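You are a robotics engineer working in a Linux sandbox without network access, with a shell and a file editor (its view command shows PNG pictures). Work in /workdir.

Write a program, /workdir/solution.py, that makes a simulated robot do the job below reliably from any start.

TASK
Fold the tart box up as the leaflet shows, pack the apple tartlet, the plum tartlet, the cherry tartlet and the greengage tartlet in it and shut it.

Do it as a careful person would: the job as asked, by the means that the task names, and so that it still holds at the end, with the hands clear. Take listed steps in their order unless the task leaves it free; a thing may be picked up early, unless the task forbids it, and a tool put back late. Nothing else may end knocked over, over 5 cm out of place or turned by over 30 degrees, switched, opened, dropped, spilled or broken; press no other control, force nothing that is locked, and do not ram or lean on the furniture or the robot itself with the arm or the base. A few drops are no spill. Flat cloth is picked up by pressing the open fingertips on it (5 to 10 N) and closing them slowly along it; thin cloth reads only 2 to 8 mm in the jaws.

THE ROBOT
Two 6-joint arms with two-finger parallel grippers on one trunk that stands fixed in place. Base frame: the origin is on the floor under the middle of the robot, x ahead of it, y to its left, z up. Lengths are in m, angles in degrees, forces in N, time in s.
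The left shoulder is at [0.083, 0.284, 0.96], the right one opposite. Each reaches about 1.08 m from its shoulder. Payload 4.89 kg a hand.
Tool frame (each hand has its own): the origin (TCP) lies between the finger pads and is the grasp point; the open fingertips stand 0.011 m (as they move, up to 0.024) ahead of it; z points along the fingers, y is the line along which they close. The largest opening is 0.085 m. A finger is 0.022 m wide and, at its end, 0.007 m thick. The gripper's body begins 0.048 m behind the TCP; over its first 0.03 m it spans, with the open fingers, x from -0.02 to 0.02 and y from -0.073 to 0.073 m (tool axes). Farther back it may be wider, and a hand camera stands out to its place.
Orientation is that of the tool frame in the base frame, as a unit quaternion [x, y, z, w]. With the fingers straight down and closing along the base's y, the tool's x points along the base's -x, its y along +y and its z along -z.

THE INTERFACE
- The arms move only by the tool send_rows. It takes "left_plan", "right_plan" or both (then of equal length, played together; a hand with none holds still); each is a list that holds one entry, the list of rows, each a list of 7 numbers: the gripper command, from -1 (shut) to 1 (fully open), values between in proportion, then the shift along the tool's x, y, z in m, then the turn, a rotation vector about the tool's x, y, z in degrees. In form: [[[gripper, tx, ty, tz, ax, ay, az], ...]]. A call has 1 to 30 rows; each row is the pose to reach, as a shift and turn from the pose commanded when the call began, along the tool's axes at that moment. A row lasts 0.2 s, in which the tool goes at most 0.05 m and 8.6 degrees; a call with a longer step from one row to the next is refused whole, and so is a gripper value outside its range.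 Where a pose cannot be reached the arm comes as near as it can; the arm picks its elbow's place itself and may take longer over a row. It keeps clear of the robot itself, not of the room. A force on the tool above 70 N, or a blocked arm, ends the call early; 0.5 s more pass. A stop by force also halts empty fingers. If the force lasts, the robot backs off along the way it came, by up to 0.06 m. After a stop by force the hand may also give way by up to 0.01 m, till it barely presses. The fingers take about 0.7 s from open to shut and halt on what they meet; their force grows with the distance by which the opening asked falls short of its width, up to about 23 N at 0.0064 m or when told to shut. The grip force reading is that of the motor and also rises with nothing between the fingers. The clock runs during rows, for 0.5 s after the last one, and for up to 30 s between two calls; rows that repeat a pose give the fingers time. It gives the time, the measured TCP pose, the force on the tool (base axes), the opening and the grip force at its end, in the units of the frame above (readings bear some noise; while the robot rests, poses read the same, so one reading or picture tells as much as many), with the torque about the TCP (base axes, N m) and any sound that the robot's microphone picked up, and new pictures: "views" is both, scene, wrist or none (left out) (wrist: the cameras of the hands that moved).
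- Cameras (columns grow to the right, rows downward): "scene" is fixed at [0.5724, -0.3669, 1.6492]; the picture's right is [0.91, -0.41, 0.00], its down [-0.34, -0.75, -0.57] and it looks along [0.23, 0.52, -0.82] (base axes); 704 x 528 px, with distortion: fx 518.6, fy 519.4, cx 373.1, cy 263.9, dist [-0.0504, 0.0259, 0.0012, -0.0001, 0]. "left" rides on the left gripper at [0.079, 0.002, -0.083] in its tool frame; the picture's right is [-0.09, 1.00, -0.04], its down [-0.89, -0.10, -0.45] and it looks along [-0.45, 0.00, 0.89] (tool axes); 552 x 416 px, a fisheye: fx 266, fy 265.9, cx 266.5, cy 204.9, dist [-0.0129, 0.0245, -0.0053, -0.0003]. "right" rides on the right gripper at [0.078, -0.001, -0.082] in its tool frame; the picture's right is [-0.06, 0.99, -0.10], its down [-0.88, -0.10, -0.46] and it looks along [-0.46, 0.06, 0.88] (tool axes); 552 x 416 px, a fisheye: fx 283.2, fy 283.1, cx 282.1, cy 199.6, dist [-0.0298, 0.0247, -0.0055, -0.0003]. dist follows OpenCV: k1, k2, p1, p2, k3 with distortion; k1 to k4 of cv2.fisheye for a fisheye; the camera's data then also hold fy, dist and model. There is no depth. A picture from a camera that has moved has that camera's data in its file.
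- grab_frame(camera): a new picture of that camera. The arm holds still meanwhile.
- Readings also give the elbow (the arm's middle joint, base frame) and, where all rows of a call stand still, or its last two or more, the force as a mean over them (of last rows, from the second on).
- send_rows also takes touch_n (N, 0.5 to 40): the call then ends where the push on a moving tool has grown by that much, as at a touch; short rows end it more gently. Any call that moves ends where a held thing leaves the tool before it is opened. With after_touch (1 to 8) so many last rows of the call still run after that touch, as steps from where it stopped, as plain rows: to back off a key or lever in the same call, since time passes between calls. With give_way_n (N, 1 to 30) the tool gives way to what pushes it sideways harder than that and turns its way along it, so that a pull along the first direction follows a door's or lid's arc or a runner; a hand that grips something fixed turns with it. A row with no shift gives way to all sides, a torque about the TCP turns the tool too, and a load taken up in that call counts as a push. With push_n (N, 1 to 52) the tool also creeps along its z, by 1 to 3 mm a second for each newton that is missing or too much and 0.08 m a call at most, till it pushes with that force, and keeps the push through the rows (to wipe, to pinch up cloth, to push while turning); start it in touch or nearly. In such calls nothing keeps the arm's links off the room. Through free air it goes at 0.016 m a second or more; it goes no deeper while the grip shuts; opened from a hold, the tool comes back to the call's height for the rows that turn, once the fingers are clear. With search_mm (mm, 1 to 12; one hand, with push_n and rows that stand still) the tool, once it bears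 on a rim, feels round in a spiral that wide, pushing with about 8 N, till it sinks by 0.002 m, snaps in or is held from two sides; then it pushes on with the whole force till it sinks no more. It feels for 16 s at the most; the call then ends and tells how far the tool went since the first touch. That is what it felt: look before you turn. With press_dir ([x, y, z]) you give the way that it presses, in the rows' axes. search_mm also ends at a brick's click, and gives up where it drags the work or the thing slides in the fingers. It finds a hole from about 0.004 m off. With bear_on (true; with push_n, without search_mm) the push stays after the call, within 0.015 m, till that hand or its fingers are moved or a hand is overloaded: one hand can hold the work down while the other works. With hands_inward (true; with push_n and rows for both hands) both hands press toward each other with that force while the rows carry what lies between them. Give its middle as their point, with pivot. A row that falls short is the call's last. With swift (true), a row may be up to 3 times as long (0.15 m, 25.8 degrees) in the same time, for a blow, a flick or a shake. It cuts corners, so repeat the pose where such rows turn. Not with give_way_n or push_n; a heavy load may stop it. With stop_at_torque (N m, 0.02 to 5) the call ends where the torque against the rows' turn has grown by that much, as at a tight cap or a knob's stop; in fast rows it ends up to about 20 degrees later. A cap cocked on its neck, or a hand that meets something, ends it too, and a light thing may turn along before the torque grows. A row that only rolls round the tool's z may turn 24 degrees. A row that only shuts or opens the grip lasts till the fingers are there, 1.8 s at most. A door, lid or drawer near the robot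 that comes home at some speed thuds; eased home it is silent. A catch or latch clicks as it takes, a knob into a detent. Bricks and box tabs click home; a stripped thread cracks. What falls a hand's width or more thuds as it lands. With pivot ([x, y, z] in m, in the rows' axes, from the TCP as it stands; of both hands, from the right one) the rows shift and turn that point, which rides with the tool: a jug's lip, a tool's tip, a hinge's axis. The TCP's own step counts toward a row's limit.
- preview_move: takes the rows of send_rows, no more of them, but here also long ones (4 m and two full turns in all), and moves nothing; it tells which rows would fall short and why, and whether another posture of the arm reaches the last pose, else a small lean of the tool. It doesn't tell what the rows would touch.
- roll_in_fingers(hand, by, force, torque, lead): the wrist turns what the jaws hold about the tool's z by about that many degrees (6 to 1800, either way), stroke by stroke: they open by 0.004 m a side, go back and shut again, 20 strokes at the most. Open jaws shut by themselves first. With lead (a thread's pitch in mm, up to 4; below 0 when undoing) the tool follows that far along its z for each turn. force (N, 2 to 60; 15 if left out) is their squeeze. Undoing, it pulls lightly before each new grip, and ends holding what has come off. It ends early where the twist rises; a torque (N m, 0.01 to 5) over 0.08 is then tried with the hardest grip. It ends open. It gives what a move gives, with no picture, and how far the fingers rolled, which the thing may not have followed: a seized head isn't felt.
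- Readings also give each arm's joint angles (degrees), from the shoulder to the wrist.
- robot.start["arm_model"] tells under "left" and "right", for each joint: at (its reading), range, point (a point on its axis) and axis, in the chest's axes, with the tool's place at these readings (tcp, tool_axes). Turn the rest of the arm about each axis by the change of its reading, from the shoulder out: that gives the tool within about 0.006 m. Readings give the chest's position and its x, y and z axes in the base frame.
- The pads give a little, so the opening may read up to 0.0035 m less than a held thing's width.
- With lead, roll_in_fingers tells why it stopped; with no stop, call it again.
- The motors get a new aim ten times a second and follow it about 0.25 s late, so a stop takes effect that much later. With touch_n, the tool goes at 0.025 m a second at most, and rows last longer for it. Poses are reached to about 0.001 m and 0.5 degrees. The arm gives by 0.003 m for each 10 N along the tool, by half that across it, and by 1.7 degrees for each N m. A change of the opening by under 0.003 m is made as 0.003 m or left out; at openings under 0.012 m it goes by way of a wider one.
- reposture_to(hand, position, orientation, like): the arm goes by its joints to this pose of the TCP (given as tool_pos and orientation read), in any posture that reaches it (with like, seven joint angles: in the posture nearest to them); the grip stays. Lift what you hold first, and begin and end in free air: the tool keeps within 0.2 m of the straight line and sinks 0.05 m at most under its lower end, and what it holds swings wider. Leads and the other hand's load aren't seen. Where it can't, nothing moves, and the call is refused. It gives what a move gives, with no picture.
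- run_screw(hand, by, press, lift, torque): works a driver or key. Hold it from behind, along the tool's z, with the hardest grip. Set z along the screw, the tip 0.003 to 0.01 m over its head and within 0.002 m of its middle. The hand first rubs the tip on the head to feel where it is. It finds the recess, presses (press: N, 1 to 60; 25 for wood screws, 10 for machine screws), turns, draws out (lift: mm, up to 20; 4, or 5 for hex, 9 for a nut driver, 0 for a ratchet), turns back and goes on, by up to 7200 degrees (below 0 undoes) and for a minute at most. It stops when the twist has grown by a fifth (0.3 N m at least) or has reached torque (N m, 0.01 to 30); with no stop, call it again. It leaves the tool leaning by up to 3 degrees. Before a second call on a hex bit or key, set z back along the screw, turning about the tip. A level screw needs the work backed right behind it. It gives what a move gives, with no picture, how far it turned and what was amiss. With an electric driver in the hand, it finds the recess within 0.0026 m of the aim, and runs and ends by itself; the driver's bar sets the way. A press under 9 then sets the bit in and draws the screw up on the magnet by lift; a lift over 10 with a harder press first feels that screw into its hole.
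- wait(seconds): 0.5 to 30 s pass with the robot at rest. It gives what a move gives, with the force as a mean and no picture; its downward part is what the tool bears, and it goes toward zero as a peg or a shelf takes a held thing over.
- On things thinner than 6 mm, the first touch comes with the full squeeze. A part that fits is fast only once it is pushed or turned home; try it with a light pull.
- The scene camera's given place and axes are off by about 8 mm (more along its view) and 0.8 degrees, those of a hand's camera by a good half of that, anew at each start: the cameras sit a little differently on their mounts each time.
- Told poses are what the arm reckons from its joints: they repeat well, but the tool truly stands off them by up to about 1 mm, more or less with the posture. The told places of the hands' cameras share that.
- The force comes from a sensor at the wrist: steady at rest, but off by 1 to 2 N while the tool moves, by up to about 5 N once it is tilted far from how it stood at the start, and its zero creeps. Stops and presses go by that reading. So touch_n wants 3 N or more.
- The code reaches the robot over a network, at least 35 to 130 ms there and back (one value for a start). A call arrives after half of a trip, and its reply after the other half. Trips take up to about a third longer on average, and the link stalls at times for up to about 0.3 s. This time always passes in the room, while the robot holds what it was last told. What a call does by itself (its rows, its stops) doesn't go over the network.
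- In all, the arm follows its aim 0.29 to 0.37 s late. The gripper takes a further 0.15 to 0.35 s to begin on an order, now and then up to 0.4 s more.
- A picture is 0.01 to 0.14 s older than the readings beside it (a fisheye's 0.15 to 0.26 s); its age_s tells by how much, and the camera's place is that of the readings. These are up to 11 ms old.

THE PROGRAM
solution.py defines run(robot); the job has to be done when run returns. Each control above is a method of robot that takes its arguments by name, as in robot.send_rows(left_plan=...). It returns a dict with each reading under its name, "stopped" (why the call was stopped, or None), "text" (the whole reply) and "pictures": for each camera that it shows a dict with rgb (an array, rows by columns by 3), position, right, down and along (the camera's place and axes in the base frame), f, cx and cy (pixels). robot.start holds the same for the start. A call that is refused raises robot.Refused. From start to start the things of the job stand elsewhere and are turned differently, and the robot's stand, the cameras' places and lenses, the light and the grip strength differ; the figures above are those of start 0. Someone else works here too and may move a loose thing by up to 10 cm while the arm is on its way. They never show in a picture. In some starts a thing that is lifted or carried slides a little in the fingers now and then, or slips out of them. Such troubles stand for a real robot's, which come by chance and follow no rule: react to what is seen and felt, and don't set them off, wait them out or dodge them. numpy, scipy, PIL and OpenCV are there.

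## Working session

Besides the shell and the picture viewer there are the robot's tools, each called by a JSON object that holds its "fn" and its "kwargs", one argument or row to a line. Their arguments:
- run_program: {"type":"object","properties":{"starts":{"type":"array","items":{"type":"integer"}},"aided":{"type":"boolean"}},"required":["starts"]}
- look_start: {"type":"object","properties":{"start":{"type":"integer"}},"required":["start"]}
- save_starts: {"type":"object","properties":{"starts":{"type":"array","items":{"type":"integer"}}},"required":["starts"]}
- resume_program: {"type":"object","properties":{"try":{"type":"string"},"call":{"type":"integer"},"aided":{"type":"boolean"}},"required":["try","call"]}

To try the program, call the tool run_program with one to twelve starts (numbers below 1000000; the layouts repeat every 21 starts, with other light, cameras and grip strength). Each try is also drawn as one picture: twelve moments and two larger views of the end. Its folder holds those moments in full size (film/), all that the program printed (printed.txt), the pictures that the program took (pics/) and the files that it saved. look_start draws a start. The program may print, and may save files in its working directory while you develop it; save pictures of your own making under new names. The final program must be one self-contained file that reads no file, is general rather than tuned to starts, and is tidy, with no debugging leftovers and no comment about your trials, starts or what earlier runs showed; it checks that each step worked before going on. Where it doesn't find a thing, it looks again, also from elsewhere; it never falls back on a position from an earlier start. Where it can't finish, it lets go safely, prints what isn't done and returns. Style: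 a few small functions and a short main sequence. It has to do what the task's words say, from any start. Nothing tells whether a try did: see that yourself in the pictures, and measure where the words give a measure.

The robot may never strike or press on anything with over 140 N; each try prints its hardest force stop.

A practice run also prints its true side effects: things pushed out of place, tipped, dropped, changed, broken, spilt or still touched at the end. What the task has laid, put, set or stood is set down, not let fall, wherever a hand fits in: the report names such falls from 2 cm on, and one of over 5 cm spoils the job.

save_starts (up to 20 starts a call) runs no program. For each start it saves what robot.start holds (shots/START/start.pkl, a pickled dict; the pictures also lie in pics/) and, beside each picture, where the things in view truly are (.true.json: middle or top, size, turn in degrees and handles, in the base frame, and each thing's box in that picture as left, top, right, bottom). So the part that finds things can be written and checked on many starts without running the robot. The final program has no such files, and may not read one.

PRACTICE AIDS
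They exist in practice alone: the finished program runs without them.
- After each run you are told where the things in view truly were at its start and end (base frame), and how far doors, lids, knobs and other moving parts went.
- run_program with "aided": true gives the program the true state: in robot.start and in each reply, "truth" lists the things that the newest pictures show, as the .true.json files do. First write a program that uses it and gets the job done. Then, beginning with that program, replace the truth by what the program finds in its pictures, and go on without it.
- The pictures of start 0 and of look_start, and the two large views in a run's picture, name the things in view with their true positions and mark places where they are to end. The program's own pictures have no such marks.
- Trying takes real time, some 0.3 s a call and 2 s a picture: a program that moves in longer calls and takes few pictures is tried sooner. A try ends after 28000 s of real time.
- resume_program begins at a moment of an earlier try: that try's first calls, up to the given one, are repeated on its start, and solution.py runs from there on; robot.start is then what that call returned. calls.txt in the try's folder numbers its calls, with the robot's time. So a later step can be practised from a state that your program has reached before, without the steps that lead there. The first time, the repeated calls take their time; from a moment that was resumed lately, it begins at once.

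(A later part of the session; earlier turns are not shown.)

```bash
cd /workdir && cat dev/out.sh; dev/out.sh 30; cat src/a_head.py src/b_hand.py
```

```text
#!/bin/bash
cd /workdir; for d in $(ls -d runs/* | tail -${1:-1}); do echo $d; cat $(find $d -name log.txt) | cut -c1-400; done; date
runs/041_start0
#154 394s locate [742.8 172.8 738.7] -2.7 moved [ 1.  -7.7] -0.4 share 0.79 true [ 0.1  1.5 -0.2] 0.2 tilt 0 IW=94 LBE=86 LS=89 RBE=80 RS=89 WT=86
#157 400s pinch r cmd [-79.  12.  32.] meas [-78.9  12.   32.4] F [-0.6  1.2  0.6] w 3.2 
#161 408s locate [745.8  92.  738.7] 1.0 moved [ 0.7 -0.8] 0.0 share 0.93 true [ 0.1  2.2 -0.2] -0.1 tilt 0 FW=90 IW=94 LBE=86 LFE=90 LS=90 RBE=80 RS=89 WT=86
#170 426s front r cmd [  0.  -85.7  33.3] meas [ -0.1 -87.4  33.3] F [-1.6 -4.5  0.8] w 0.0 
#173 434s back up r cmd [ -0.  120.5 168.3] meas [  0.6 120.4 172.3] F [ 0.7 -0.6  5. ] w 0.0 true [-0.2 86.1 83.8] -0.3 tilt 90 BW=90 FW=90 IW=104 LBE=90 LFE=90 LS=90 RBE=90 RS=88 WT=75
#175 438s released l cmd [  0.2 120.5   6.5] meas [  0.3 120.5   6.5] F [ 0.6  0.3 40.3] w 0.0 true [ 0.5 15.  44.8] -0.0 tilt 32 BW=32 FW=90 IW=104 LBE=85 LFE=90 RBE=83 WT=75
#178 445s == done raise_back true [ 0.5 14.4 43.8] 0.0 tilt 31 BW=32 FW=90 IW=104 LBE=85 LFE=90 LS=90 RBE=83 RS=88 WT=75
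#185 459s lid down r cmd [  0.3 178.6   3.8] meas [  0.3 178.6   3.8] F [ 2.7  2.9 37.7] w 0.0 true [ 0.5 14.4 43.8] 0.0 tilt 31 BW=31 IW=104 LBE=85 LS=90 RBE=83 RS=88
#186 462s locate [746.   94.  738.7] 1.1 moved [0.3 2. ] 0.0 share 1.0 true [ 0.2 12.3 43.8] 0.0 tilt 31 BW=31 IW=104 LBE=85 LS=90 RBE=83 RS=88
#188 466s down l cmd [55. -0. -2.] meas [55.3  0.3  0.4] F [-2.7 -0.3  6.2] w 0.0 
#191 470s edge l cmd [39.1  0.  -2. ] meas [46.1  0.9  0.3] F [17.7  1.   1.8] w 0.0 
#192 474s lifted l cmd [23.6  0.  28. ] meas [28.6  1.1 33.2] F [11.8 -0.6  7.1] w 0.0 
#196 487s over l cmd [-22.6   0.   20.3] meas [-22.5  -0.1  22.1] F [ 1.2 -0.2  3.9] w 0.0 
#199 493s down l cmd [55. -0. -2.] meas [54.9 -0.3 -2.4] F [-0.2  0.7  0.3] w 0.0 
#202 497s edge l cmd [42.4 -0.  -0.5] meas [48.2 -0.2 -1.1] F [18.4 -1.1  4.3] w 0.0 
#203 501s lifted l cmd [26.4 -0.  29.1] meas [28.5 -0.2 31.4] F [10.1 -0.7  7.6] w 0.0 
#207 514s over l cmd [-22.6   0.   20.3] meas [-22.5  -0.1  22.1] F [2.3 0.1 2.7] w 0.0 
#211 523s down l cmd [56.  0. -2.] meas [56.   0.   0.3] F [-0.8  1.5  5.9] w 0.0 
#213 526s edge l cmd [41.  0. -2.] meas [47.6 -0.5  0.3] F [17.   1.3  3.6] w 0.0 
#214 530s lifted l cmd [24.9 -0.  29.2] meas [29.3 -0.8 33.5] F [11.1  2.6 10. ] w 0.0 
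#218 549s over l cmd [-28.7   0.    6.1] meas [-29.2  -0.3   7.6] F [0.8 0.5 4.9] w 0.0 
#220 551s flap l cmd [  0.1 299.2  87.4] meas [  1.1 299.1  87.9] F [-0.5  0.4 -0.4] w 0.0 true [ 0.2 11.7 43.8] 0.0 tilt 31 BW=31 IW=104 LBE=85 LLW=84 LS=90 LF=103 RBE=83 RLW=84 RS=88
#225 560s tray down r cmd [  0.  -79.9  60.8] meas [ -0.1 -79.8  61. ] F [-0.9 -0.4  0.2] w 0.0 true [-0.8 -1.8 -0.2] -0.0 tilt 0 BW=27 FW=90 IW=104 LBE=85 LS=90 LF=103 RBE=82 RS=88 WT=75
#233 569s repressed r cmd [  0.  -79.9  29.9] meas [ -0.2 -78.3  54. ] F [-11.8  -3.2  44.4] w 0.0 true [-0.8 -1.8 -0.2] -0.0 tilt 0 BW=25 FW=90 IW=91 LBE=85 LS=90 LF=103 RBE=82 RS=89 WT=89
#235 570s == done fold_lid_panels true [-0.6 -1.8 -0.2] -0.0 tilt 0 BW=25 FW=89 IW=91 LBE=85 LS=90 LF=103 RBE=82 RS=89 WT=88
#236 570s == done pack true [-0.6 -1.8 -0.2] -0.0 tilt 0 BW=25 FW=89 IW=91 LBE=85 LS=90 LF=103 RBE=82 RS=89 WT=88
#237 574s locate [745.6  90.2 738.7] 1.3 moved [-0.5 -3.8] 0.2 share 0.93 true [-0.1  2.  -0.2] -0.2 tilt 0 BW=25 FW=89 IW=91 LBE=85 LS=90 LF=103 RBE=82 RLW=84 RS=89 WT=88
#240 581s pinch r cmd [-79.  12.  32.] meas [-78.8  11.8  32.1] F [-0.3  0.3 -0.3] w 3.2 
#244 588s locate [775.5  91.  738.7] 1.1 moved [0.4 0.3] 0.1 share 0.93 true [ 0.3  2.2 -0.2] -0.1 tilt 0 BW=25 FW=89 IW=91 LBE=85 LLW=84 LS=90 LF=103 RBE=82 RS=89 WT=88
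#249 600s upright l cmd [  0.   93.  182.4] meas [  0.7  93.  182.5] F [-0.5  0.6  0.8] w 0.0 true [ 0.5  3.7 10.8] -0.1 tilt 8 BW=79 FW=89 IW=91 LLW=84 LS=90 L=5 LF=103 RLW=84 RS=89 WT=88
#251 603s closing l cmd [  0.    5.  155.1] meas [  1.    5.4 155.6] F [-0.6  0.5  1.9] w 0.0 true [ 0.6  5.4 13.8] -0.1 tilt 9 BW=90 FW=90 IW=91 LLW=84 LS=90 L=36 LF=103 RLW=84 RS=89 WT=88
#251 603s closing r cmd [ -0.  -91.2  35.3] meas [  0.1 -91.3  35.9] F [ 0.2 -1.5  0. ] w 0.0 
#253 606s closing l cmd [ -0.  -25.3 121.4] meas [  1.1 -25.1 122.1] F [-0.7  1.3  3.5] w 0.0 true [ 0.6  6.4 14.8] -0.1 tilt 10 BW=90 FW=89 IW=91 LLW=88 LS=90 L=60 LF=103 RLW=87 RS=89 WT=88
#253 606s closing r cmd [ -0.  -91.2  35.3] meas [  0.1 -91.2  35.9] F [-0.1 -0.4 -0.3] w 0.0 
#255 608s closing l cmd [  0.  -40.9  85.6] meas [  1.2 -40.5  86.9] F [-1.2  0.5  2.9] w 0.0 true [ 0.3 -0.8 -0.2] -0.1 tilt 0 BW=90 FW=89 IW=91 LLW=88 LS=90 L=76 LF=103 RLW=88 RS=89 WT=88
#255 608s closing r cmd [ -0.  -91.2  35.3] meas [  0.1 -91.2  35.9] F [-0.5 -0.8 -0.1] w 0.0 
#257 610s closing l cmd [ -0.  -45.2  55.3] meas [  1.5 -44.6  56.2] F [-1.5 -0.1  4.3] w 0.0 true [ 0.3 -0.8 -0.2] -0.1 tilt 0 BW=90 FW=89 IW=91 LLW=88 LS=90 L=90 LF=103 RLW=88 RS=89 WT=88
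#257 610s closing r cmd [ -0.  -91.2  35.3] meas [  0.1 -91.2  35.9] F [-0.  -0.9  0.3] w 0.0 
#264 627s == done shut_lid BW=90 FW=89 IW=91 LLW=88 LS=90 L=90 LF=103 RLW=88 RS=89 WT=88
runs/042_start1
#7 25s    > ['touch']
#9 27s calib 0.8 [-1.   5.1 -0.   0.5 -0.1  0.4] [  0.9  -0.6 -10.7  -0.5   0.    0. ]
#9 27s edge [560.7 169.6 746.9] 2.0 board [ 816.9 -244.7  746.9] 137
#10 27s == done survey true [-2.2  3.6 -0.4] 0.0 tilt 0 
#18 45s == done peek true [-2.2  3.6 -0.4] 0.0 tilt 0 
#19 47s locate [802.3 133.9 746.9] -11.0 moved [-0.   0.5] -0.0 share 1.0 true [-2.2  3.1 -0.4] 0.1 tilt 0 
#19 47s push (130-35j) (689+197j) -21 risk [0.] margins now [-12.  180.3   0.5 -55.9  45.1  37.4]
#25 63s locate [688.5 191.6 746.9] -20.8 moved [ 1.6 -5.1] -0.1 share 1.0 true [-2.6  2.6 -0.4] 0.0 tilt 0 
#25 63s push (117.5+230j) (654+205j) 0 risk [0.] margins now [-41.3  68.6 110.8  63.5 149.3 100.5]
#31 79s locate [652.1 199.3 746.9] -0.8 moved [-2.3 -5.6] -0.9 share 1.0 true [-2.1  3.4 -0.4] -0.1 tilt 0 
#34 91s calib 0.7 [ 1.8  4.3 -0.6  0.6 -0.2  0.5] [  2.6  -2.9 -11.   -0.6   0.2   0.1]
#39 100s locate [649.5 201.9 746.9] -0.9 moved [-0.3  0.4] -0.0 share 0.76 true [ 0.5  0.7 -0.4] 0.5 tilt 0 
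#40 100s == done lay_out true [ 0.5  0.6 -0.4] 0.5 tilt 0 
#42 104s down l cmd [63.  0. -2.] meas [62.9 -0.3 -0. ] F [-1.2 -0.   3.9] w 0.0 
#45 108s edge l cmd [46.8 -0.  -2. ] meas [53.2  0.9  0.3] F [17.4  1.5  0.7] w 0.0 
#46 113s lifted l cmd [27.6  0.  35.1] meas [32.8  0.6 39.6] F [10.3  3.1  6.6] w 0.0 
#50 125s over l cmd [-25.   -0.   30.3] meas [-23.9  -0.1  32. ] F [ 2.2 -1.   3.2] w 0.0 
#53 132s down l cmd [63. -0. -2.] meas [63.2 -0.2 -2.2] F [-0.3 -0.  -0.8] w 0.0 
#56 135s edge l cmd [50.2 -0.  -0.5] meas [56.6 -0.4 -1.1] F [17.3 -1.4  2.7] w 0.0 
#57 139s lifted l cmd [31.  0. 35.] meas [33.5 -0.6 37.3] F [10.6 -3.7  7.6] w 0.0 
#61 152s over l cmd [-25.    0.   30.3] meas [-25.7  -0.   31.7] F [ 2.  -1.1  2.4] w 0.0 
#63 154s == done fold_sides true [-0.1 -0.3 -0.4] 0.7 tilt 0 LS=78 RS=78
#64 157s locate [648.7 200.5 746.9] -0.5 moved [-0.8 -1.4] 0.4 share 1.0 true [ 0.6  1.1 -0.4] 0.3 tilt 0 LS=78 RS=78
#67 168s ear l cmd [46.1 53.  14. ] meas [46.4 52.2 14.1] F [-0.6  0.8 -0.1] w 0.0 
#71 182s ear l cmd [-46.1  53.   14. ] meas [-45.8  53.6  14.6] F [ 0.6  0.4 -0.4] w 0.0 
#75 191s locate [648.  200.5 746.9] -0.5 moved [-0.6  0. ] -0.0 share 1.0 true [ 1.1  0.5 -0.4] 0.1 tilt 0 LBE=85 LS=76 RBE=85
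#82 213s ear r cmd [ 46.1 -53.   14. ] meas [ 45.6 -53.7  14.3] F [-0.   0.1  0.1] w 0.0 
#86 226s ear r cmd [-46.1 -53.   14. ] meas [-45.7 -52.9  13.9] F [ 0.5 -0.2 -0.6] w 0.0 
#88 229s == done fold_ears true [ 1.1  1.  -0.4] 0.1 tilt 0 LBE=85 LFE=84 LS=75 RBE=85 RFE=82 RS=76
#89 232s locate [649.9 200.1 746.9] -0.7 moved [ 1.8 -0.4] -0.2 share 1.0 true [-0.7  1.4 -0.4] 0.3 tilt 0 LBE=85 LFE=84 LS=75 RBE=85 RFE=82 RS=76
#91 236s down r cmd [60.5 -0.  -2. ] meas [59.7 -0.2 -0.3] F [-0.9 -1.1  3.1] w 0.0 
#92 237s edge r cmd [49.5 -0.  -2. ] meas [52.6 -0.2 -0.1] F [10.4 -1.1  5. ] w 0.0 
#93 242s lifted r cmd [19.5 -0.  41.2] meas [20.  -0.3 42.1] F [4.1 0.1 2.7] w 0.0 
#102 260s == done raise_front true [-0.9  1.5 -0.4] -0.2 tilt 0 FW=48 IW=22 LBE=85 LFE=84 LS=75 RBE=85 RFE=82 RS=75 WT=4
#104 266s tipped r cmd [ 45.  -61.8  60.2] meas [ 44.9 -61.9  65. ] F [-1.6 -2.8  8.8] w 0.0 
#107 272s taken l cmd [  0.  -42.8  57.3] meas [  0.  -43.1  63.5] F [-2.5 -1.3 16. ] w 0.0 
#110 278s roll l cmd [  0.  -44.8  45.3] meas [  0.1 -44.2  53.5] F [-3.2 -0.1 21.8] w 0.0 
#111 280s roll l cmd [ -0.  -47.8  35.3] meas [  0.1 -47.4  38.9] F [-0.1 -0.7  9.8] w 0.0 
#112 281s roll l cmd [  0.  -53.8  23.3] meas [  0.4 -51.9  31.7] F [-2.8  3.6 21.1] w 0.0 
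#113 283s roll l cmd [ -0.  -62.8  14.3] meas [  1.1 -58.8  21.7] F [-1.2  9.4 18.5] w 0.0 
#114 284s roll l cmd [  0.  -70.8   9.3] meas [  1.2 -68.1  11. ] F [1.3 4.5 4.4] w 0.0 
#115 286s roll l cmd [ -0.  -74.8   7.3] meas [  0.6 -72.5   7.6] F [1.3 4.4 1.2] w 0.0 
#116 287s roll l cmd [ -0.  -78.8   5.3] meas [  1.  -75.1   7. ] F [0.4 8.5 3.9] w 0.0 
#120 293s pinned l cmd [ -0.  -76.5  -2. ] meas [  1.1 -73.    5.6] F [-3.3  8.2 19.7] w 0.0 
#121 294s    > ['stops so far: 1, the hardest at 70 N', 'stopped in row 3 (right hand): the force on the tool passed its limit at 70 N (the readings are from after the stop) (hand on the other arm); the comm']
#121 294s FAILED roll_inner_wall Trouble('the right hand was stopped: stopped in row 3 (right hand): the force on the tool passed its limit at 70 N (the readings are from after the stop) (hand on the other arm); the commanded pose is now the measured one') 
#122 294s true [ 0.3 -8.8 -0.4] 0.0 tilt 0 FW=90 IW=116 LBE=85 LFE=90 LS=88 RBE=85 RFE=90 RS=88 WT=53
#123 294s true [ 0.3 -8.8 -0.4] 0.0 tilt 0 FW=90 IW=115 LBE=85 LFE=90 LS=88 RBE=85 RFE=90 RS=88 WT=53
#124 294s true [ 0.2 -8.8 -0.4] 0.1 tilt 0 FW=90 IW=115 LBE=85 LFE=90 LS=88 RBE=85 RS=88 WT=53
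runs/042_start10
#7 24s    > ['touch']
#8 25s calib 0.73 [ 0.7 -3.9  0.9 -0.1  0.2 -0.3] [-1.1  4.2  0.3  0.4 -0.1  0.2]
#8 25s edge [608.9 160.6 738.6] 1.0 board [826.1 -76.5 738.6] 33
#9 25s == done survey true [1.2 9.  0.9] -0.1 tilt 0 
#17 44s == done peek true [1.2 9.  0.9] -0.1 tilt 0 
#18 46s locate [747.6 243.  738.6] 16.3 moved [ 0. -0.] 0.0 share 1.0 true [1.1 9.1 0.9] -0.1 tilt 0 
#18 46s push (130+0j) (687+241j) 15 risk [0.] margins now [-19.   80.1 -13.8  58.6 -51.1 -12.9]
#24 60s locate [687.5 235.3 738.6] 15.6 moved [-0.5 -6. ] 0.3 share 1.0 true [0.8 8.8 0.9] -0.2 tilt 0 
#24 60s push (-117.5+230j) (705+247j) 1 risk [0.] margins now [-16.7  19.9   0.  116.2   6.5  38.6]
#30 76s locate [711.9 241.1 738.6] 2.4 moved [ 6.6 -5.6] 1.2 share 1.0 true [-1.3  8.9  0.9] -0.1 tilt 0 
#30 76s push (130-35j) (687+245j) -2 risk [0.] margins now [22.8 44.4 -7.  72.9 27.5 31.8]
#36 89s locate [688.7 242.3 738.6] -0.4 moved [ 2.  -2.6] 1.2 share 1.0 true [-0.9  9.4  0.9] -0.1 tilt 0 
#39 101s calib 0.76 [ 9.5 -3.6  0.8  0.2  0.1 -0.2] [ 5.7  2.1 -1.4  0.4 -0.1  0.3]
#44 111s locate [686.8 250.9 738.6] -0.5 moved [-0.3  0.4] -0.0 share 0.79 true [0.9 0.9 0.9] -0.1 tilt 0 
#45 111s == done lay_out true [0.9 0.9 0.9] -0.1 tilt 0 
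#47 115s down l cmd [63.  0. -2.] meas [62.8 -0.5 -0.3] F [-1.8 -0.8  4.4] w 0.0 
#51 121s edge l cmd [46.8  0.  -2. ] meas [53.1  1.1  0.4] F [17.9  1.2 -0.6] w 0.0 
#52 125s lifted l cmd [27.6  0.  35.1] meas [32.  1. 40.] F [10.6  2.3  7.2] w 0.0 
#56 138s over l cmd [-25.    0.   30.3] meas [-24.7   0.2  32. ] F [0.7 0.2 3.8] w 0.0 
#59 144s down l cmd [63. -0. -2.] meas [62.9  0.7 -2.4] F [ 0.1  1.2 -0.9] w 0.0 
#62 148s edge l cmd [50.3  0.  -0.5] meas [56.3 -0.5 -1.7] F [17.  -2.4 -0.4] w 0.0 
#63 152s lifted l cmd [30.9 -0.  35.4] meas [34.7 -0.8 39.2] F [15.  -5.  11.3] w 0.0 
#67 166s over l cmd [-25.   -0.   30.3] meas [-24.9   0.8  31.6] F [ 2.6 -1.9  3.2] w 0.0 
#69 168s == done fold_sides true [0.5 0.2 0.9] 0.3 tilt 0 LS=78 RS=78
#70 170s locate [686.9 250.  738.6] -0.2 moved [ 0.1 -1. ] 0.3 share 1.0 true [0.4 1.  0.9] 0.0 tilt 0 LS=78 RS=78
#73 182s ear l cmd [46.1 53.  14. ] meas [46.1 53.4 14.1] F [-0.7  0.7  0.5] w 0.0 
#77 196s ear l cmd [-46.1  53.   14. ] meas [-46.7  53.1  13.8] F [ 0.7  0.  -1.3] w 0.0 
#81 206s locate [685.1 248.9 738.6] -0.4 moved [-1.8 -1. ] -0.2 share 1.0 true [0.8 1.1 0.9] -0.0 tilt 0 LBE=86 LS=75 RBE=85
#88 228s ear r cmd [ 46.1 -53.   14. ] meas [ 45.8 -53.4  13.9] F [-0.2 -0.4  0.2] w 0.0 
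#92 242s ear r cmd [-46.1 -53.   14. ] meas [-46.5 -53.6  14.5] F [ 0.5 -0.8  0. ] w 0.0 
#94 244s == done fold_ears true [1.  1.2 0.9] -0.1 tilt 0 LBE=86 LFE=84 LS=76 RBE=85 RFE=83 RS=76
#95 248s locate [685.8 248.8 738.6] -0.5 moved [ 0.8 -0.1] -0.1 share 1.0 true [0.2 1.3 0.9] 0.0 tilt 0 LBE=86 LFE=84 LS=76 RBE=85 RFE=83 RS=76
#97 252s down r cmd [60.5  0.  -2. ] meas [60.5  0.2  0.2] F [ 1.1 -1.7  4.7] w 0.0 
#99 255s edge r cmd [48.5  0.  -2. ] meas [52.5  0.5  0.3] F [11.2 -2.5  6.1] w 0.0 
#100 259s lifted r cmd [19.  -0.  40.4] meas [21.2  0.6 45.3] F [ 6.8 -1.8  9.8] w 0.0 
#109 278s == done raise_front true [0.9 1.2 0.9] -0.0 tilt 0 FW=48 IW=22 LBE=86 LFE=84 LS=76 RBE=85 RFE=83 RS=76 WT=3
#111 284s tipped r cmd [ 45.  -61.8  60.2] meas [ 45.1 -64.4  67.4] F [-4.5 -9.6 12.6] w 0.0 
#114 291s taken l cmd [  0.  -42.8  57.3] meas [  0.  -43.5  60.6] F [-2.1 -1.7 10.2] w 0.0 
#117 298s roll l cmd [  0.  -44.8  45.3] meas [ -0.1 -44.8  50.8] F [-1.9 -0.7 14.7] w 0.0 
#118 299s roll l cmd [ -0.  -47.8  35.3] meas [  0.1 -46.8  44.2] F [-4.8  1.6 24.1] w 0.0 
#119 301s roll l cmd [  0.  -53.8  23.3] meas [  0.1 -51.8  36.9] F [-10.1   5.5  35.2] w 0.0 
#120 303s roll l cmd [  0.  -62.8  14.3] meas [  0.6 -57.   28.5] F [-8.2 14.  33.8] w 0.0 
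#121 304s roll l cmd [  0.  -70.8   9.3] meas [  1.2 -66.9  14.5] F [ 1.2  9.6 10.8] w 0.0 
#122 306s roll l cmd [  0.  -74.8   7.3] meas [  0.3 -73.3   8.6] F [1.7 4.2 4. ] w 0.0 
#123 307s roll l cmd [ -0.  -78.8   5.3] meas [  0.7 -75.6   7.1] F [0.3 9.1 5.6] w 0.0 
#127 313s pinned l cmd [ -0.  -76.   -1.7] meas [  0.7 -73.    5.5] F [-3.4  7.3 19.3] w 0.0 
#132 320s latch r cmd [ -0.  -79.9  47.3] meas [  1.3 -80.4  56.6] F [-3.3 -7.4 19.3] w 0.0 
#136 325s latch r cmd [ -0.  -79.9  33.9] meas [  1.2 -79.4  55.3] F [-7.4 -9.1 39.1] w 0.0 
#137 327s    > ['heard: click, click']
#139 329s latch r cmd [ -0.  -79.9  24. ] meas [  1.4 -79.   54.3] F [-11.4 -12.   54.9] w 0.0 
#144 337s == done roll_inner_wall true [ 1.2 -5.6  0.9] 0.3 tilt 0 FW=90 IW=94 LBE=85 LFE=90 LS=89 RBE=85 RFE=90 RS=89 WT=85
#146 343s locate [687.1 238.5 738.6] 0.0 moved [ 1.3 -7.5] 0.5 share 0.97 true [-0.2  2.1  0.9] -0.2 tilt 0 IW=94 LBE=85 LS=89 RBE=85 RS=89 WT=85
#149 350s pinch r cmd [-79.  12.  32.] meas [-79.2  12.3  32.2] F [-0.4 -0.3  0.2] w 2.9 
#153 358s locate [669.9 167.6 738.6] 1.0 moved [ 1.1 -0.6] 0.0 share 0.97 true [-0.   2.2  0.9] -0.1 tilt 0 FW=90 IW=94 LBE=85 LS=89 RBE=85 RS=89 WT=85
#161 375s front r cmd [ -0.  -86.7  33.3] meas [ -0.1 -87.4  33.5] F [ 0.2 -3.1  0. ] w 0.0 
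#164 383s back up r cmd [  0.  120.5 169.4] meas [ -0.5 120.4 172.1] F [ 0.1 -1.   4. ] w 0.0 true [-0.3 85.8 84.9] 0.1 tilt 90 BW=90 FW=90 IW=94 LBE=90 LS=89 RBE=90 RS=89 WT=85
< truncated lines 150-2685 >
....2 -3.1 43.7] w 0.0 true [-2.7 -3.1  0.2] -0.0 tilt 0 FW=90 IW=86 LBE=85 LFE=90 LS=90 LF=78 RBE=85 RFE=90 RS=90 WT=94
#225 573s == done fold_lid_panels true [-3.1 -3.1  0.2] -0.1 tilt 0 FW=90 IW=86 LBE=85 LFE=90 LS=90 LF=78 RBE=85 RFE=90 RS=90 WT=93
#226 577s locate [659.8 176.2 738.3] 4.4 moved [-3.2 -4.8] -0.0 share 0.95 true [-0.   1.6  0.2] -0.0 tilt 0 BW=34 FW=90 IW=86 LBE=85 LS=90 LF=78 RBE=85 RFE=90 RS=90 WT=93
#229 584s pinch r cmd [-79.  12.  32.] meas [-78.9  11.9  31.7] F [ 0.2 -0.6  0. ] w 2.7 
#233 591s locate [677.6 177.8 738.3] 4.8 moved [-0.3  0.2] 0.3 share 0.95 true [0.3 1.4 0.2] -0.1 tilt 0 BW=33 FW=90 IW=86 LBE=85 LS=90 LF=78 RBE=85 RFE=90 RS=90 WT=93
#238 617s swung l cmd [ -0.    1.2 109.1] meas [ -0.3   2.3 108.8] F [-0.3  1.   0.7] w 0.0 true [ 0.6 -2.8  0.2] -0.4 tilt 0 BW=90 FW=90 IW=86 LLW=89 LS=90 L=55 LF=78 RFE=90 RLW=88 WT=93
#241 622s spanned l cmd [-0.  52.5 59.8] meas [-0.1 53.4 59.4] F [0.2 2.7 0.3] w 80.0 true [ 0.8 -2.9  0.2] -0.4 tilt 0 BW=90 FW=90 IW=86 LBE=90 LLW=89 L=65 LF=78 RBE=90 RFE=90 WT=93
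#244 626s bent r cmd [ -0.  -73.2  63.3] meas [ -0.1 -73.9  64.2] F [ 0.4 -0.   0.6] w 0.0 true [0.2 2.2 0.2] -0.4 tilt 0 BW=90 FW=90 IW=86 LBE=90 LLW=89 L=67 LF=100 RBE=90 RFE=90 WT=93
#246 628s entered l cmd [-0.  48.9 53. ] meas [ 0.6 49.7 53.9] F [-0.2  2.8  2.2] w 80.69999999999999 true [0.9 2.1 0.2] -0.4 tilt 0 BW=90 FW=90 IW=86 LBE=90 LLW=89 L=77 LF=100 RBE=90 RFE=90 WT=93
#249 632s closed l cmd [ 0.  46.1 40.8] meas [ 0.2 45.  44.6] F [-0.3 -1.3  7.8] w 81.9 true [ 0.5 -2.9  0.2] -0.4 tilt 0 BW=88 FW=90 IW=86 LBE=90 LLW=89 L=95 LF=85 RBE=90 RFE=90 WT=93
#251 654s    > ['stopped in row 3 (left hand): the held thing left the tool; the commanded pose is now the measured one']
#255 662s shut share 0.09090909090909091 1.0
#256 667s locate [678.4 176.5 738.3] 4.3 moved [ 0.6 -1.4] -0.5 share 0.86 true [-0.3  0.6  0.2] -0.1 tilt 0 BW=88 LBE=90 LLW=89 LS=90 L=95 LF=85 RBE=90 RLW=88 RS=90 WT=93
#261 692s swung l cmd [ -0.    1.2 109.1] meas [ -0.2   1.2 109.1] F [0.3 1.3 0.4] w 0.0 true [-0.3  0.6  0.2] -0.2 tilt 0 BW=88 FW=90 IW=86 LLW=89 L=95 LF=85 RFE=90 RLW=88 RS=90 WT=93
#264 697s spanned l cmd [-0.  52.5 59.8] meas [ 0.  53.  59.6] F [-0.3  0.8 -0.1] w 80.0 true [-0.4 -0.4  0.2] -0.3 tilt 0 BW=88 FW=90 IW=86 LBE=90 L=95 LF=85 RBE=90 RFE=90 RLW=88 WT=93
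#267 702s bent r cmd [  0.  -73.2  63.3] meas [  0.5 -73.1  63.1] F [-0.2  0.1  0.4] w 0.0 true [-0.4 -0.4  0.2] -0.3 tilt 0 BW=88 FW=90 IW=86 LBE=90 L=95 LF=85 RBE=90 RFE=90 RLW=88 WT=93
#269 703s entered l cmd [ 0.  48.9 53. ] meas [ 0.1 49.  53.4] F [-0.6  0.8  1.1] w 80.0 true [-0.4 -0.4  0.2] -0.3 tilt 0 BW=88 FW=90 IW=86 LBE=90 L=95 LF=85 RBE=90 RFE=90 RLW=88 WT=93
#272 707s closed l cmd [-0.  46.1 40.8] meas [ 0.8 45.7 45.5] F [-2.1  1.5  8. ] w 81.9 true [-0.5 -0.8  0.2] -0.2 tilt 0 BW=88 FW=90 IW=86 LBE=90 L=95 LF=85 RBE=90 RFE=90 RLW=88 WT=93
#274 729s    > ['stopped in row 3 (left hand): the held thing left the tool; the commanded pose is now the measured one']
#278 737s shut share 0.09090909090909091 1.0
#279 742s locate [669.2 283.8 738.3] 4.7 moved [ -1.  107.7] 0.4 share 0.0 true [  -0.  -108.1    0.2] -0.4 tilt 0 BW=88 LBE=90 LLW=89 LS=90 L=95 LF=85 RBE=90 RLW=88 RS=90 WT=93
#284 768s swung l cmd [ -0.    1.2 109.1] meas [ -0.2   1.1 109.2] F [-0.7  1.2 -0.4] w 0.0 true [  4.1 -88.6   0.2] -0.8 tilt 0 BW=88 FW=90 IW=86 LLW=88 LS=90 L=95 LF=85 RFE=90 RLW=88 RS=90 WT=93
#287 773s spanned l cmd [ 0.  52.5 59.8] meas [-0.4 52.5 59.4] F [-0.6  0.5  0.4] w 80.3 true [  4.2 -88.6   0.2] -0.8 tilt 0 BW=88 FW=90 IW=86 LBE=89 LLW=88 LS=90 L=95 LF=85 RFE=90 RLW=88 WT=93
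#290 778s bent r cmd [  0.  -73.2  63.3] meas [ -0.8 -70.4  54. ] F [  1.4   7.5 -19.1] w 0.0 true [  -0.9 -113.1    0.2] -1.0 tilt 0 BW=88 LBE=90 LLW=88 LS=90 L=95 LF=85 RBE=90 RLW=88 RS=90 WT=93
#292 780s entered l cmd [ 0.  48.9 53. ] meas [-0.6 49.5 52.6] F [-0.7  0.9 -0.1] w 80.3 true [  -0.6 -113.1    0.2] -0.9 tilt 0 BW=88 LBE=90 LLW=88 LS=90 L=94 LF=86 RBE=90 RLW=88 RS=90 WT=93
#295 785s closed l cmd [ 0.  46.1 40.8] meas [-0.3 46.5 40.3] F [-1.   1.3 -0.3] w 80.3 true [   3.5 -138.5    0.2] -1.1 tilt 0 BW=88 LBE=89 LLW=88 LS=90 L=95 LF=85 RBE=89 RLW=88 RS=90 WT=93
#300 814s shut share 0.0 0.0
#300 814s FAILED shut_lid Trouble('the lid springs open again') 
#301 814s true [  -1.9 -179.5    0.2] -1.4 tilt 0 BW=87 LBE=89 LLW=88 LS=90 L=91 LF=88 RBE=89 RLW=88 RS=90 WT=93
#302 814s true [  -1.9 -179.4    0.2] -1.4 tilt 0 BW=87 FW=90 LBE=89 LFE=90 LLW=88 LS=90 L=91 LF=88 RS=90 WT=93
#303 814s true [  -1.9 -179.4    0.2] -1.4 tilt 0 BW=87 FW=90 LBE=89 LFE=90 LLW=88 LS=90 L=91 LF=88 RS=90 WT=93
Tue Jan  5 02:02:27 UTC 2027
"""Folds a tart box from its flat blank, packs four tartlets in it and shuts it.

Lengths are in mm, angles in degrees and forces in N. The box's frame has its origin on the table
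under the middle of the base, with y toward the lid. A hand's pose is six numbers: the place of
the fingertips, the bearing of the hand's camera, and the lean of the wrist toward x and y.
"""
import cv2
import numpy as np
from scipy.ndimage import distance_transform_edt, gaussian_filter, gaussian_filter1d, map_coordinates
from scipy.optimize import least_squares
from scipy.spatial.transform import Rotation

UP = np.array([0.0, 0.0, 1.0])
CARD = 3.0
BOARD_TOP = 12.0


class Trouble(Exception):
    """A step could not be done."""


# ---------------------------------------------------------------- geometry

def sin(degrees):
    return np.sin(np.radians(degrees))


def cos(degrees):
    return np.cos(np.radians(degrees))


def heading(degrees):
    return np.array([cos(degrees), sin(degrees)])


def turn(vector):
    return Rotation.from_rotvec(vector, degrees=True).as_matrix()


class Frame:
    """An upright frame on the table."""

    def __init__(self, x, y, z, yaw):
        self.origin = np.array([x, y, z], float)
        self.yaw = (yaw + 180) % 360 - 180
        self.axes = turn(UP * yaw)

    def world(self, points):
        return np.asarray(points) @ self.axes.T + self.origin

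    def local(self, points):
        return (np.asarray(points) - self.origin) @ self.axes

    def at(self, x, y, yaw=0):
        return Frame(*self.world([x, y, 0]), self.yaw + yaw)

    def pose(self, x, y, z, camera, lean_x=0, lean_y=0):
        lean = self.axes[:2, :2] @ [lean_x, lean_y]
        return np.r_[self.world([x, y, z]), camera + self.yaw, lean]


def shifted(pose, shift):
    return pose + np.r_[shift, 0, 0, 0]


def raised(pose, height):
    return shifted(pose, UP * height)


def trace(corners, z, spacing=5):
    """Points along an anticlockwise outline, with their outward normals."""
    points, normals = [], []
    for a, b in zip(np.array(corners[:-1], float), np.array(corners[1:], float)):
        length = np.linalg.norm(b - a)
        count = int(length / spacing)
        for share in np.arange(1, count) / max(count, 1):
            points.append([*(a + (b - a) * share), z])
            normals.append([(b - a)[1] / length, (a - b)[0] / length, 0])
    return np.array([points, normals])


def mirrored(half):
    return [(-x, y) for x, y in half[::-1]] + half


FRONT_EDGE = [(27, -190.5), (27, -193.5), (60, -193.5), (60, -190.5), (73.5, -190.5), (76.5, -142)]
SIDE_EDGE = [(81.5, -140), (118, -140), (128.5, -121), (128.5, -81), (130, -81), (130, 81), (128.5, 81),
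             (128.5, 121), (118, 140), (81.5, 140)]
LID_EDGE = [(75, 141), (91, 148), (100, 158), (109, 172), (117.5, 189), (117.5, 271), (75, 286), (70, 293),
            (58.5, 337)]
HALF = FRONT_EDGE + SIDE_EDGE + LID_EDGE
BLANK = trace(HALF[-1:] + mirrored(HALF), CARD)
FRONT = trace(mirrored(FRONT_EDGE), CARD)
LID = trace(LID_EDGE + mirrored(LID_EDGE)[:len(LID_EDGE)], CARD)
TRAY = trace(mirrored([(81, -87), (81, 80)]), 53)
WALLS = trace([(77.5, 79.5)] + mirrored([(77.5, -75.5), (77.5, 79.5)]), 53)
BOARD = trace([(80, 102)] + mirrored([(80, -102), (80, 102)]), BOARD_TOP)

# ---------------------------------------------------------------- moving

def finger_length(width):
    """How far the fingertips stand ahead of the TCP at this opening."""
    return 24 - 55 * (1 - np.sqrt(1 - ((width / 2 - 6) / 56) ** 2))


def tool_axes(pose):
    return turn([-pose[5], pose[4], 0]) @ turn(UP * pose[3]) @ np.diag([1, -1, -1])


class Link:
    """The robot, with its newest readings and a count of the clicks that it has heard."""

    def __init__(self, robot):
        self.robot, self.reply, self.clicks = robot, robot.start, 0

    def call(self, control, **arguments):
        self.reply = {**self.reply, **getattr(self.robot, control)(**arguments)}
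        self.clicks += self.reply["text"].count("click")
        return self.reply


class Hand:
    """One arm. It keeps track of the commanded pose, since rows count from there."""

    def __init__(self, link, side):
        self.link, self.side = link, side
        self.sign = 1 if side == "left" else -1
        self.shoulder = np.add(link.reply["arm_model"][side]["point"][0], link.reply["chest position"]) * 1000
        self.aside = np.array([480, 560 * self.sign, 1080, 180, 0, 0.0])
        self.width = min(self.read("opening") * 1000, 85)
        self.mount, self.tare = np.zeros(6), np.zeros(3)
        self.tcp, self.axes = self.measured()

    def read(self, name):
        return np.array(self.link.reply[f"{self.side}_{name}"])

    def measured(self):
        return self.read("tool_pos") * 1000, Rotation.from_quat(self.read("orientation")).as_matrix()

    @property
    def tip(self):
        """Where the fingertips are measured to be."""
        tcp, axes = self.measured()
        return tcp + axes[:, 2] * finger_length(self.width)

    @property
    def force(self):
        return self.read("wrist_force") - self.tare

    @property
    def pose(self):
        """The commanded pose."""
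        wrist = -self.axes[:, 2]
        lean = np.degrees(wrist[:2] / np.sinc(np.arccos(min(wrist[2], 1)) / np.pi))
        x, y, _ = turn([lean[1], -lean[0], 0]) @ self.axes[:, 0]
        return np.r_[self.tcp - wrist * finger_length(self.width), np.degrees(np.arctan2(y, x)), lean]

    def posture(self, poses):
        """The bearing of the arm at these poses, and how much farther it could stretch."""
        lean = np.linalg.norm(poses[..., 4:], axis=-1, keepdims=True) + 1e-9
        wrist = np.concatenate([poses[..., 4:] / lean * sin(lean), cos(lean)], -1)
        x, y, z = np.moveaxis(poses[..., :3] + 266 * wrist - self.shoulder, -1, 0)
        radius = np.sqrt(np.maximum(x ** 2 + y ** 2 - 134 ** 2, 1))
        bearing = np.degrees(np.arctan2(y, x) + self.sign * np.arctan2(134, radius))
        pitch = np.arctan2(wrist[..., 0] * cos(bearing) + wrist[..., 1] * sin(bearing), wrist[..., 2])
        return bearing, 808 - np.hypot(radius - 100 * np.cos(pitch), z + 100 * np.sin(pitch))

    def feasible(self, pose):
        """The pose within the wrist's range of turn, leaning toward the shoulder if it is too far off."""
        pose = pose.copy()
        for _ in range(90):
            bearing, slack = self.posture(pose)
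            if slack > 0:
                break
            pose[4:] -= heading(bearing) / 2
        pose[3] = (pose[3] - bearing) % 360 + bearing
        return pose

    def play(self, track, options):
        """Sends one call's rows; returns why it stopped, if it did."""
        rows = []
        for pose in track:
            axes = tool_axes(pose)
            tcp = pose[:3] - axes[:, 2] * finger_length(self.width)
            spin = Rotation.from_matrix(self.axes.T @ axes).as_rotvec(degrees=True)
            rows.append([float(v) for v in (self.width / 42.5 - 1, *((tcp - self.tcp) @ self.axes / 1000), *spin)])
        reply = self.link.call("send_rows", **{f"{self.side}_plan": [rows]}, **options)
        fell_short = reply["stopped"] or "short by" in reply["text"]
        self.tcp, self.axes = self.measured() if fell_short else (tcp, axes)
        return reply["stopped"] or ""

    def move(self, *poses, width=None, step=45, dwell=0, **options):
        """Goes through the poses in straight lines; returns False if a touch ended that early."""
        poses = poses or [self.pose]
        self.width = self.width if width is None else width
        track = [self.feasible(self.pose)]
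        for pose in map(self.feasible, poses):
            change = pose - track[-1]
            rows = max(np.linalg.norm(change[:3]) / step, np.linalg.norm(change[3:]) / 7, 1)
            track += list(np.linspace(track[-1], pose, int(np.ceil(rows - 1e-6)) + 1)[1:])
        track = track[1:] + track[-1:] * dwell
        while track:
            done, stopped = 30, self.play(track[:30], options)
            if "as much as was asked" in stopped:
                return False
            if "left the tool" in stopped:
                done = np.argmin([np.linalg.norm(pose[:3] - self.tip) for pose in track[:30]]) + 1
            elif stopped:
                raise Trouble(f"the {self.side} hand was {stopped}")
            track = track[done:]
        return True

    def hover(self, *poses, **options):
        """Moves to a place in free air, settles and zeroes its reckoning of pose and force there."""
        self.move(*poses, dwell=3, **options)
        self.tcp, self.axes = self.measured()
        self.tare = self.read("wrist_force")

    def look(self, *poses, width=0):
        self.hover(*poses, width=width, views="wrist")
        return View(self)

    def viewpoint(self, target, distance):
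        """The pose, turned as the target pose is, from which the camera sees that at this distance."""
        pose = target.copy()
        for _ in range(45):
            pose[:3] = target[:3] - tool_axes(pose) @ [79 - 0.17 * distance, 0, distance - 107]
            bearing, slack = self.posture(pose)
            if slack > 5:
                break
            pose[4:] -= heading(bearing)
        return pose

    def wait(self, seconds):
        self.link.call("wait", seconds=seconds)

    def press(self, direction, force):
        """Feeds along the direction until it pushes with this force; returns whether it does."""
        for _ in range(7):
            lacking = force + self.force @ direction
            if abs(lacking) < 2:
                return True
            self.move(shifted(self.pose, direction * np.clip(lacking / 2.5, -5, 5)), dwell=2)
        return False

    def pin(self, spot):
        """Holds the card down at this spot with shut fingers."""
        spot = raised(spot, np.abs(tool_axes(spot)[2, :2]) @ [11, 7])
        self.move(raised(spot, 8), width=0, step=20)
        self.move(raised(spot, -2), step=5)
        inward = np.r_[-0.2 * heading(self.posture(spot)[0]), -0.98]  # the arm gives outward under load
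        self.move(dwell=8, push_n=44, bear_on=True, press_dir=[float(v) for v in inward @ self.axes])
        self.tcp, self.axes = self.measured()
```

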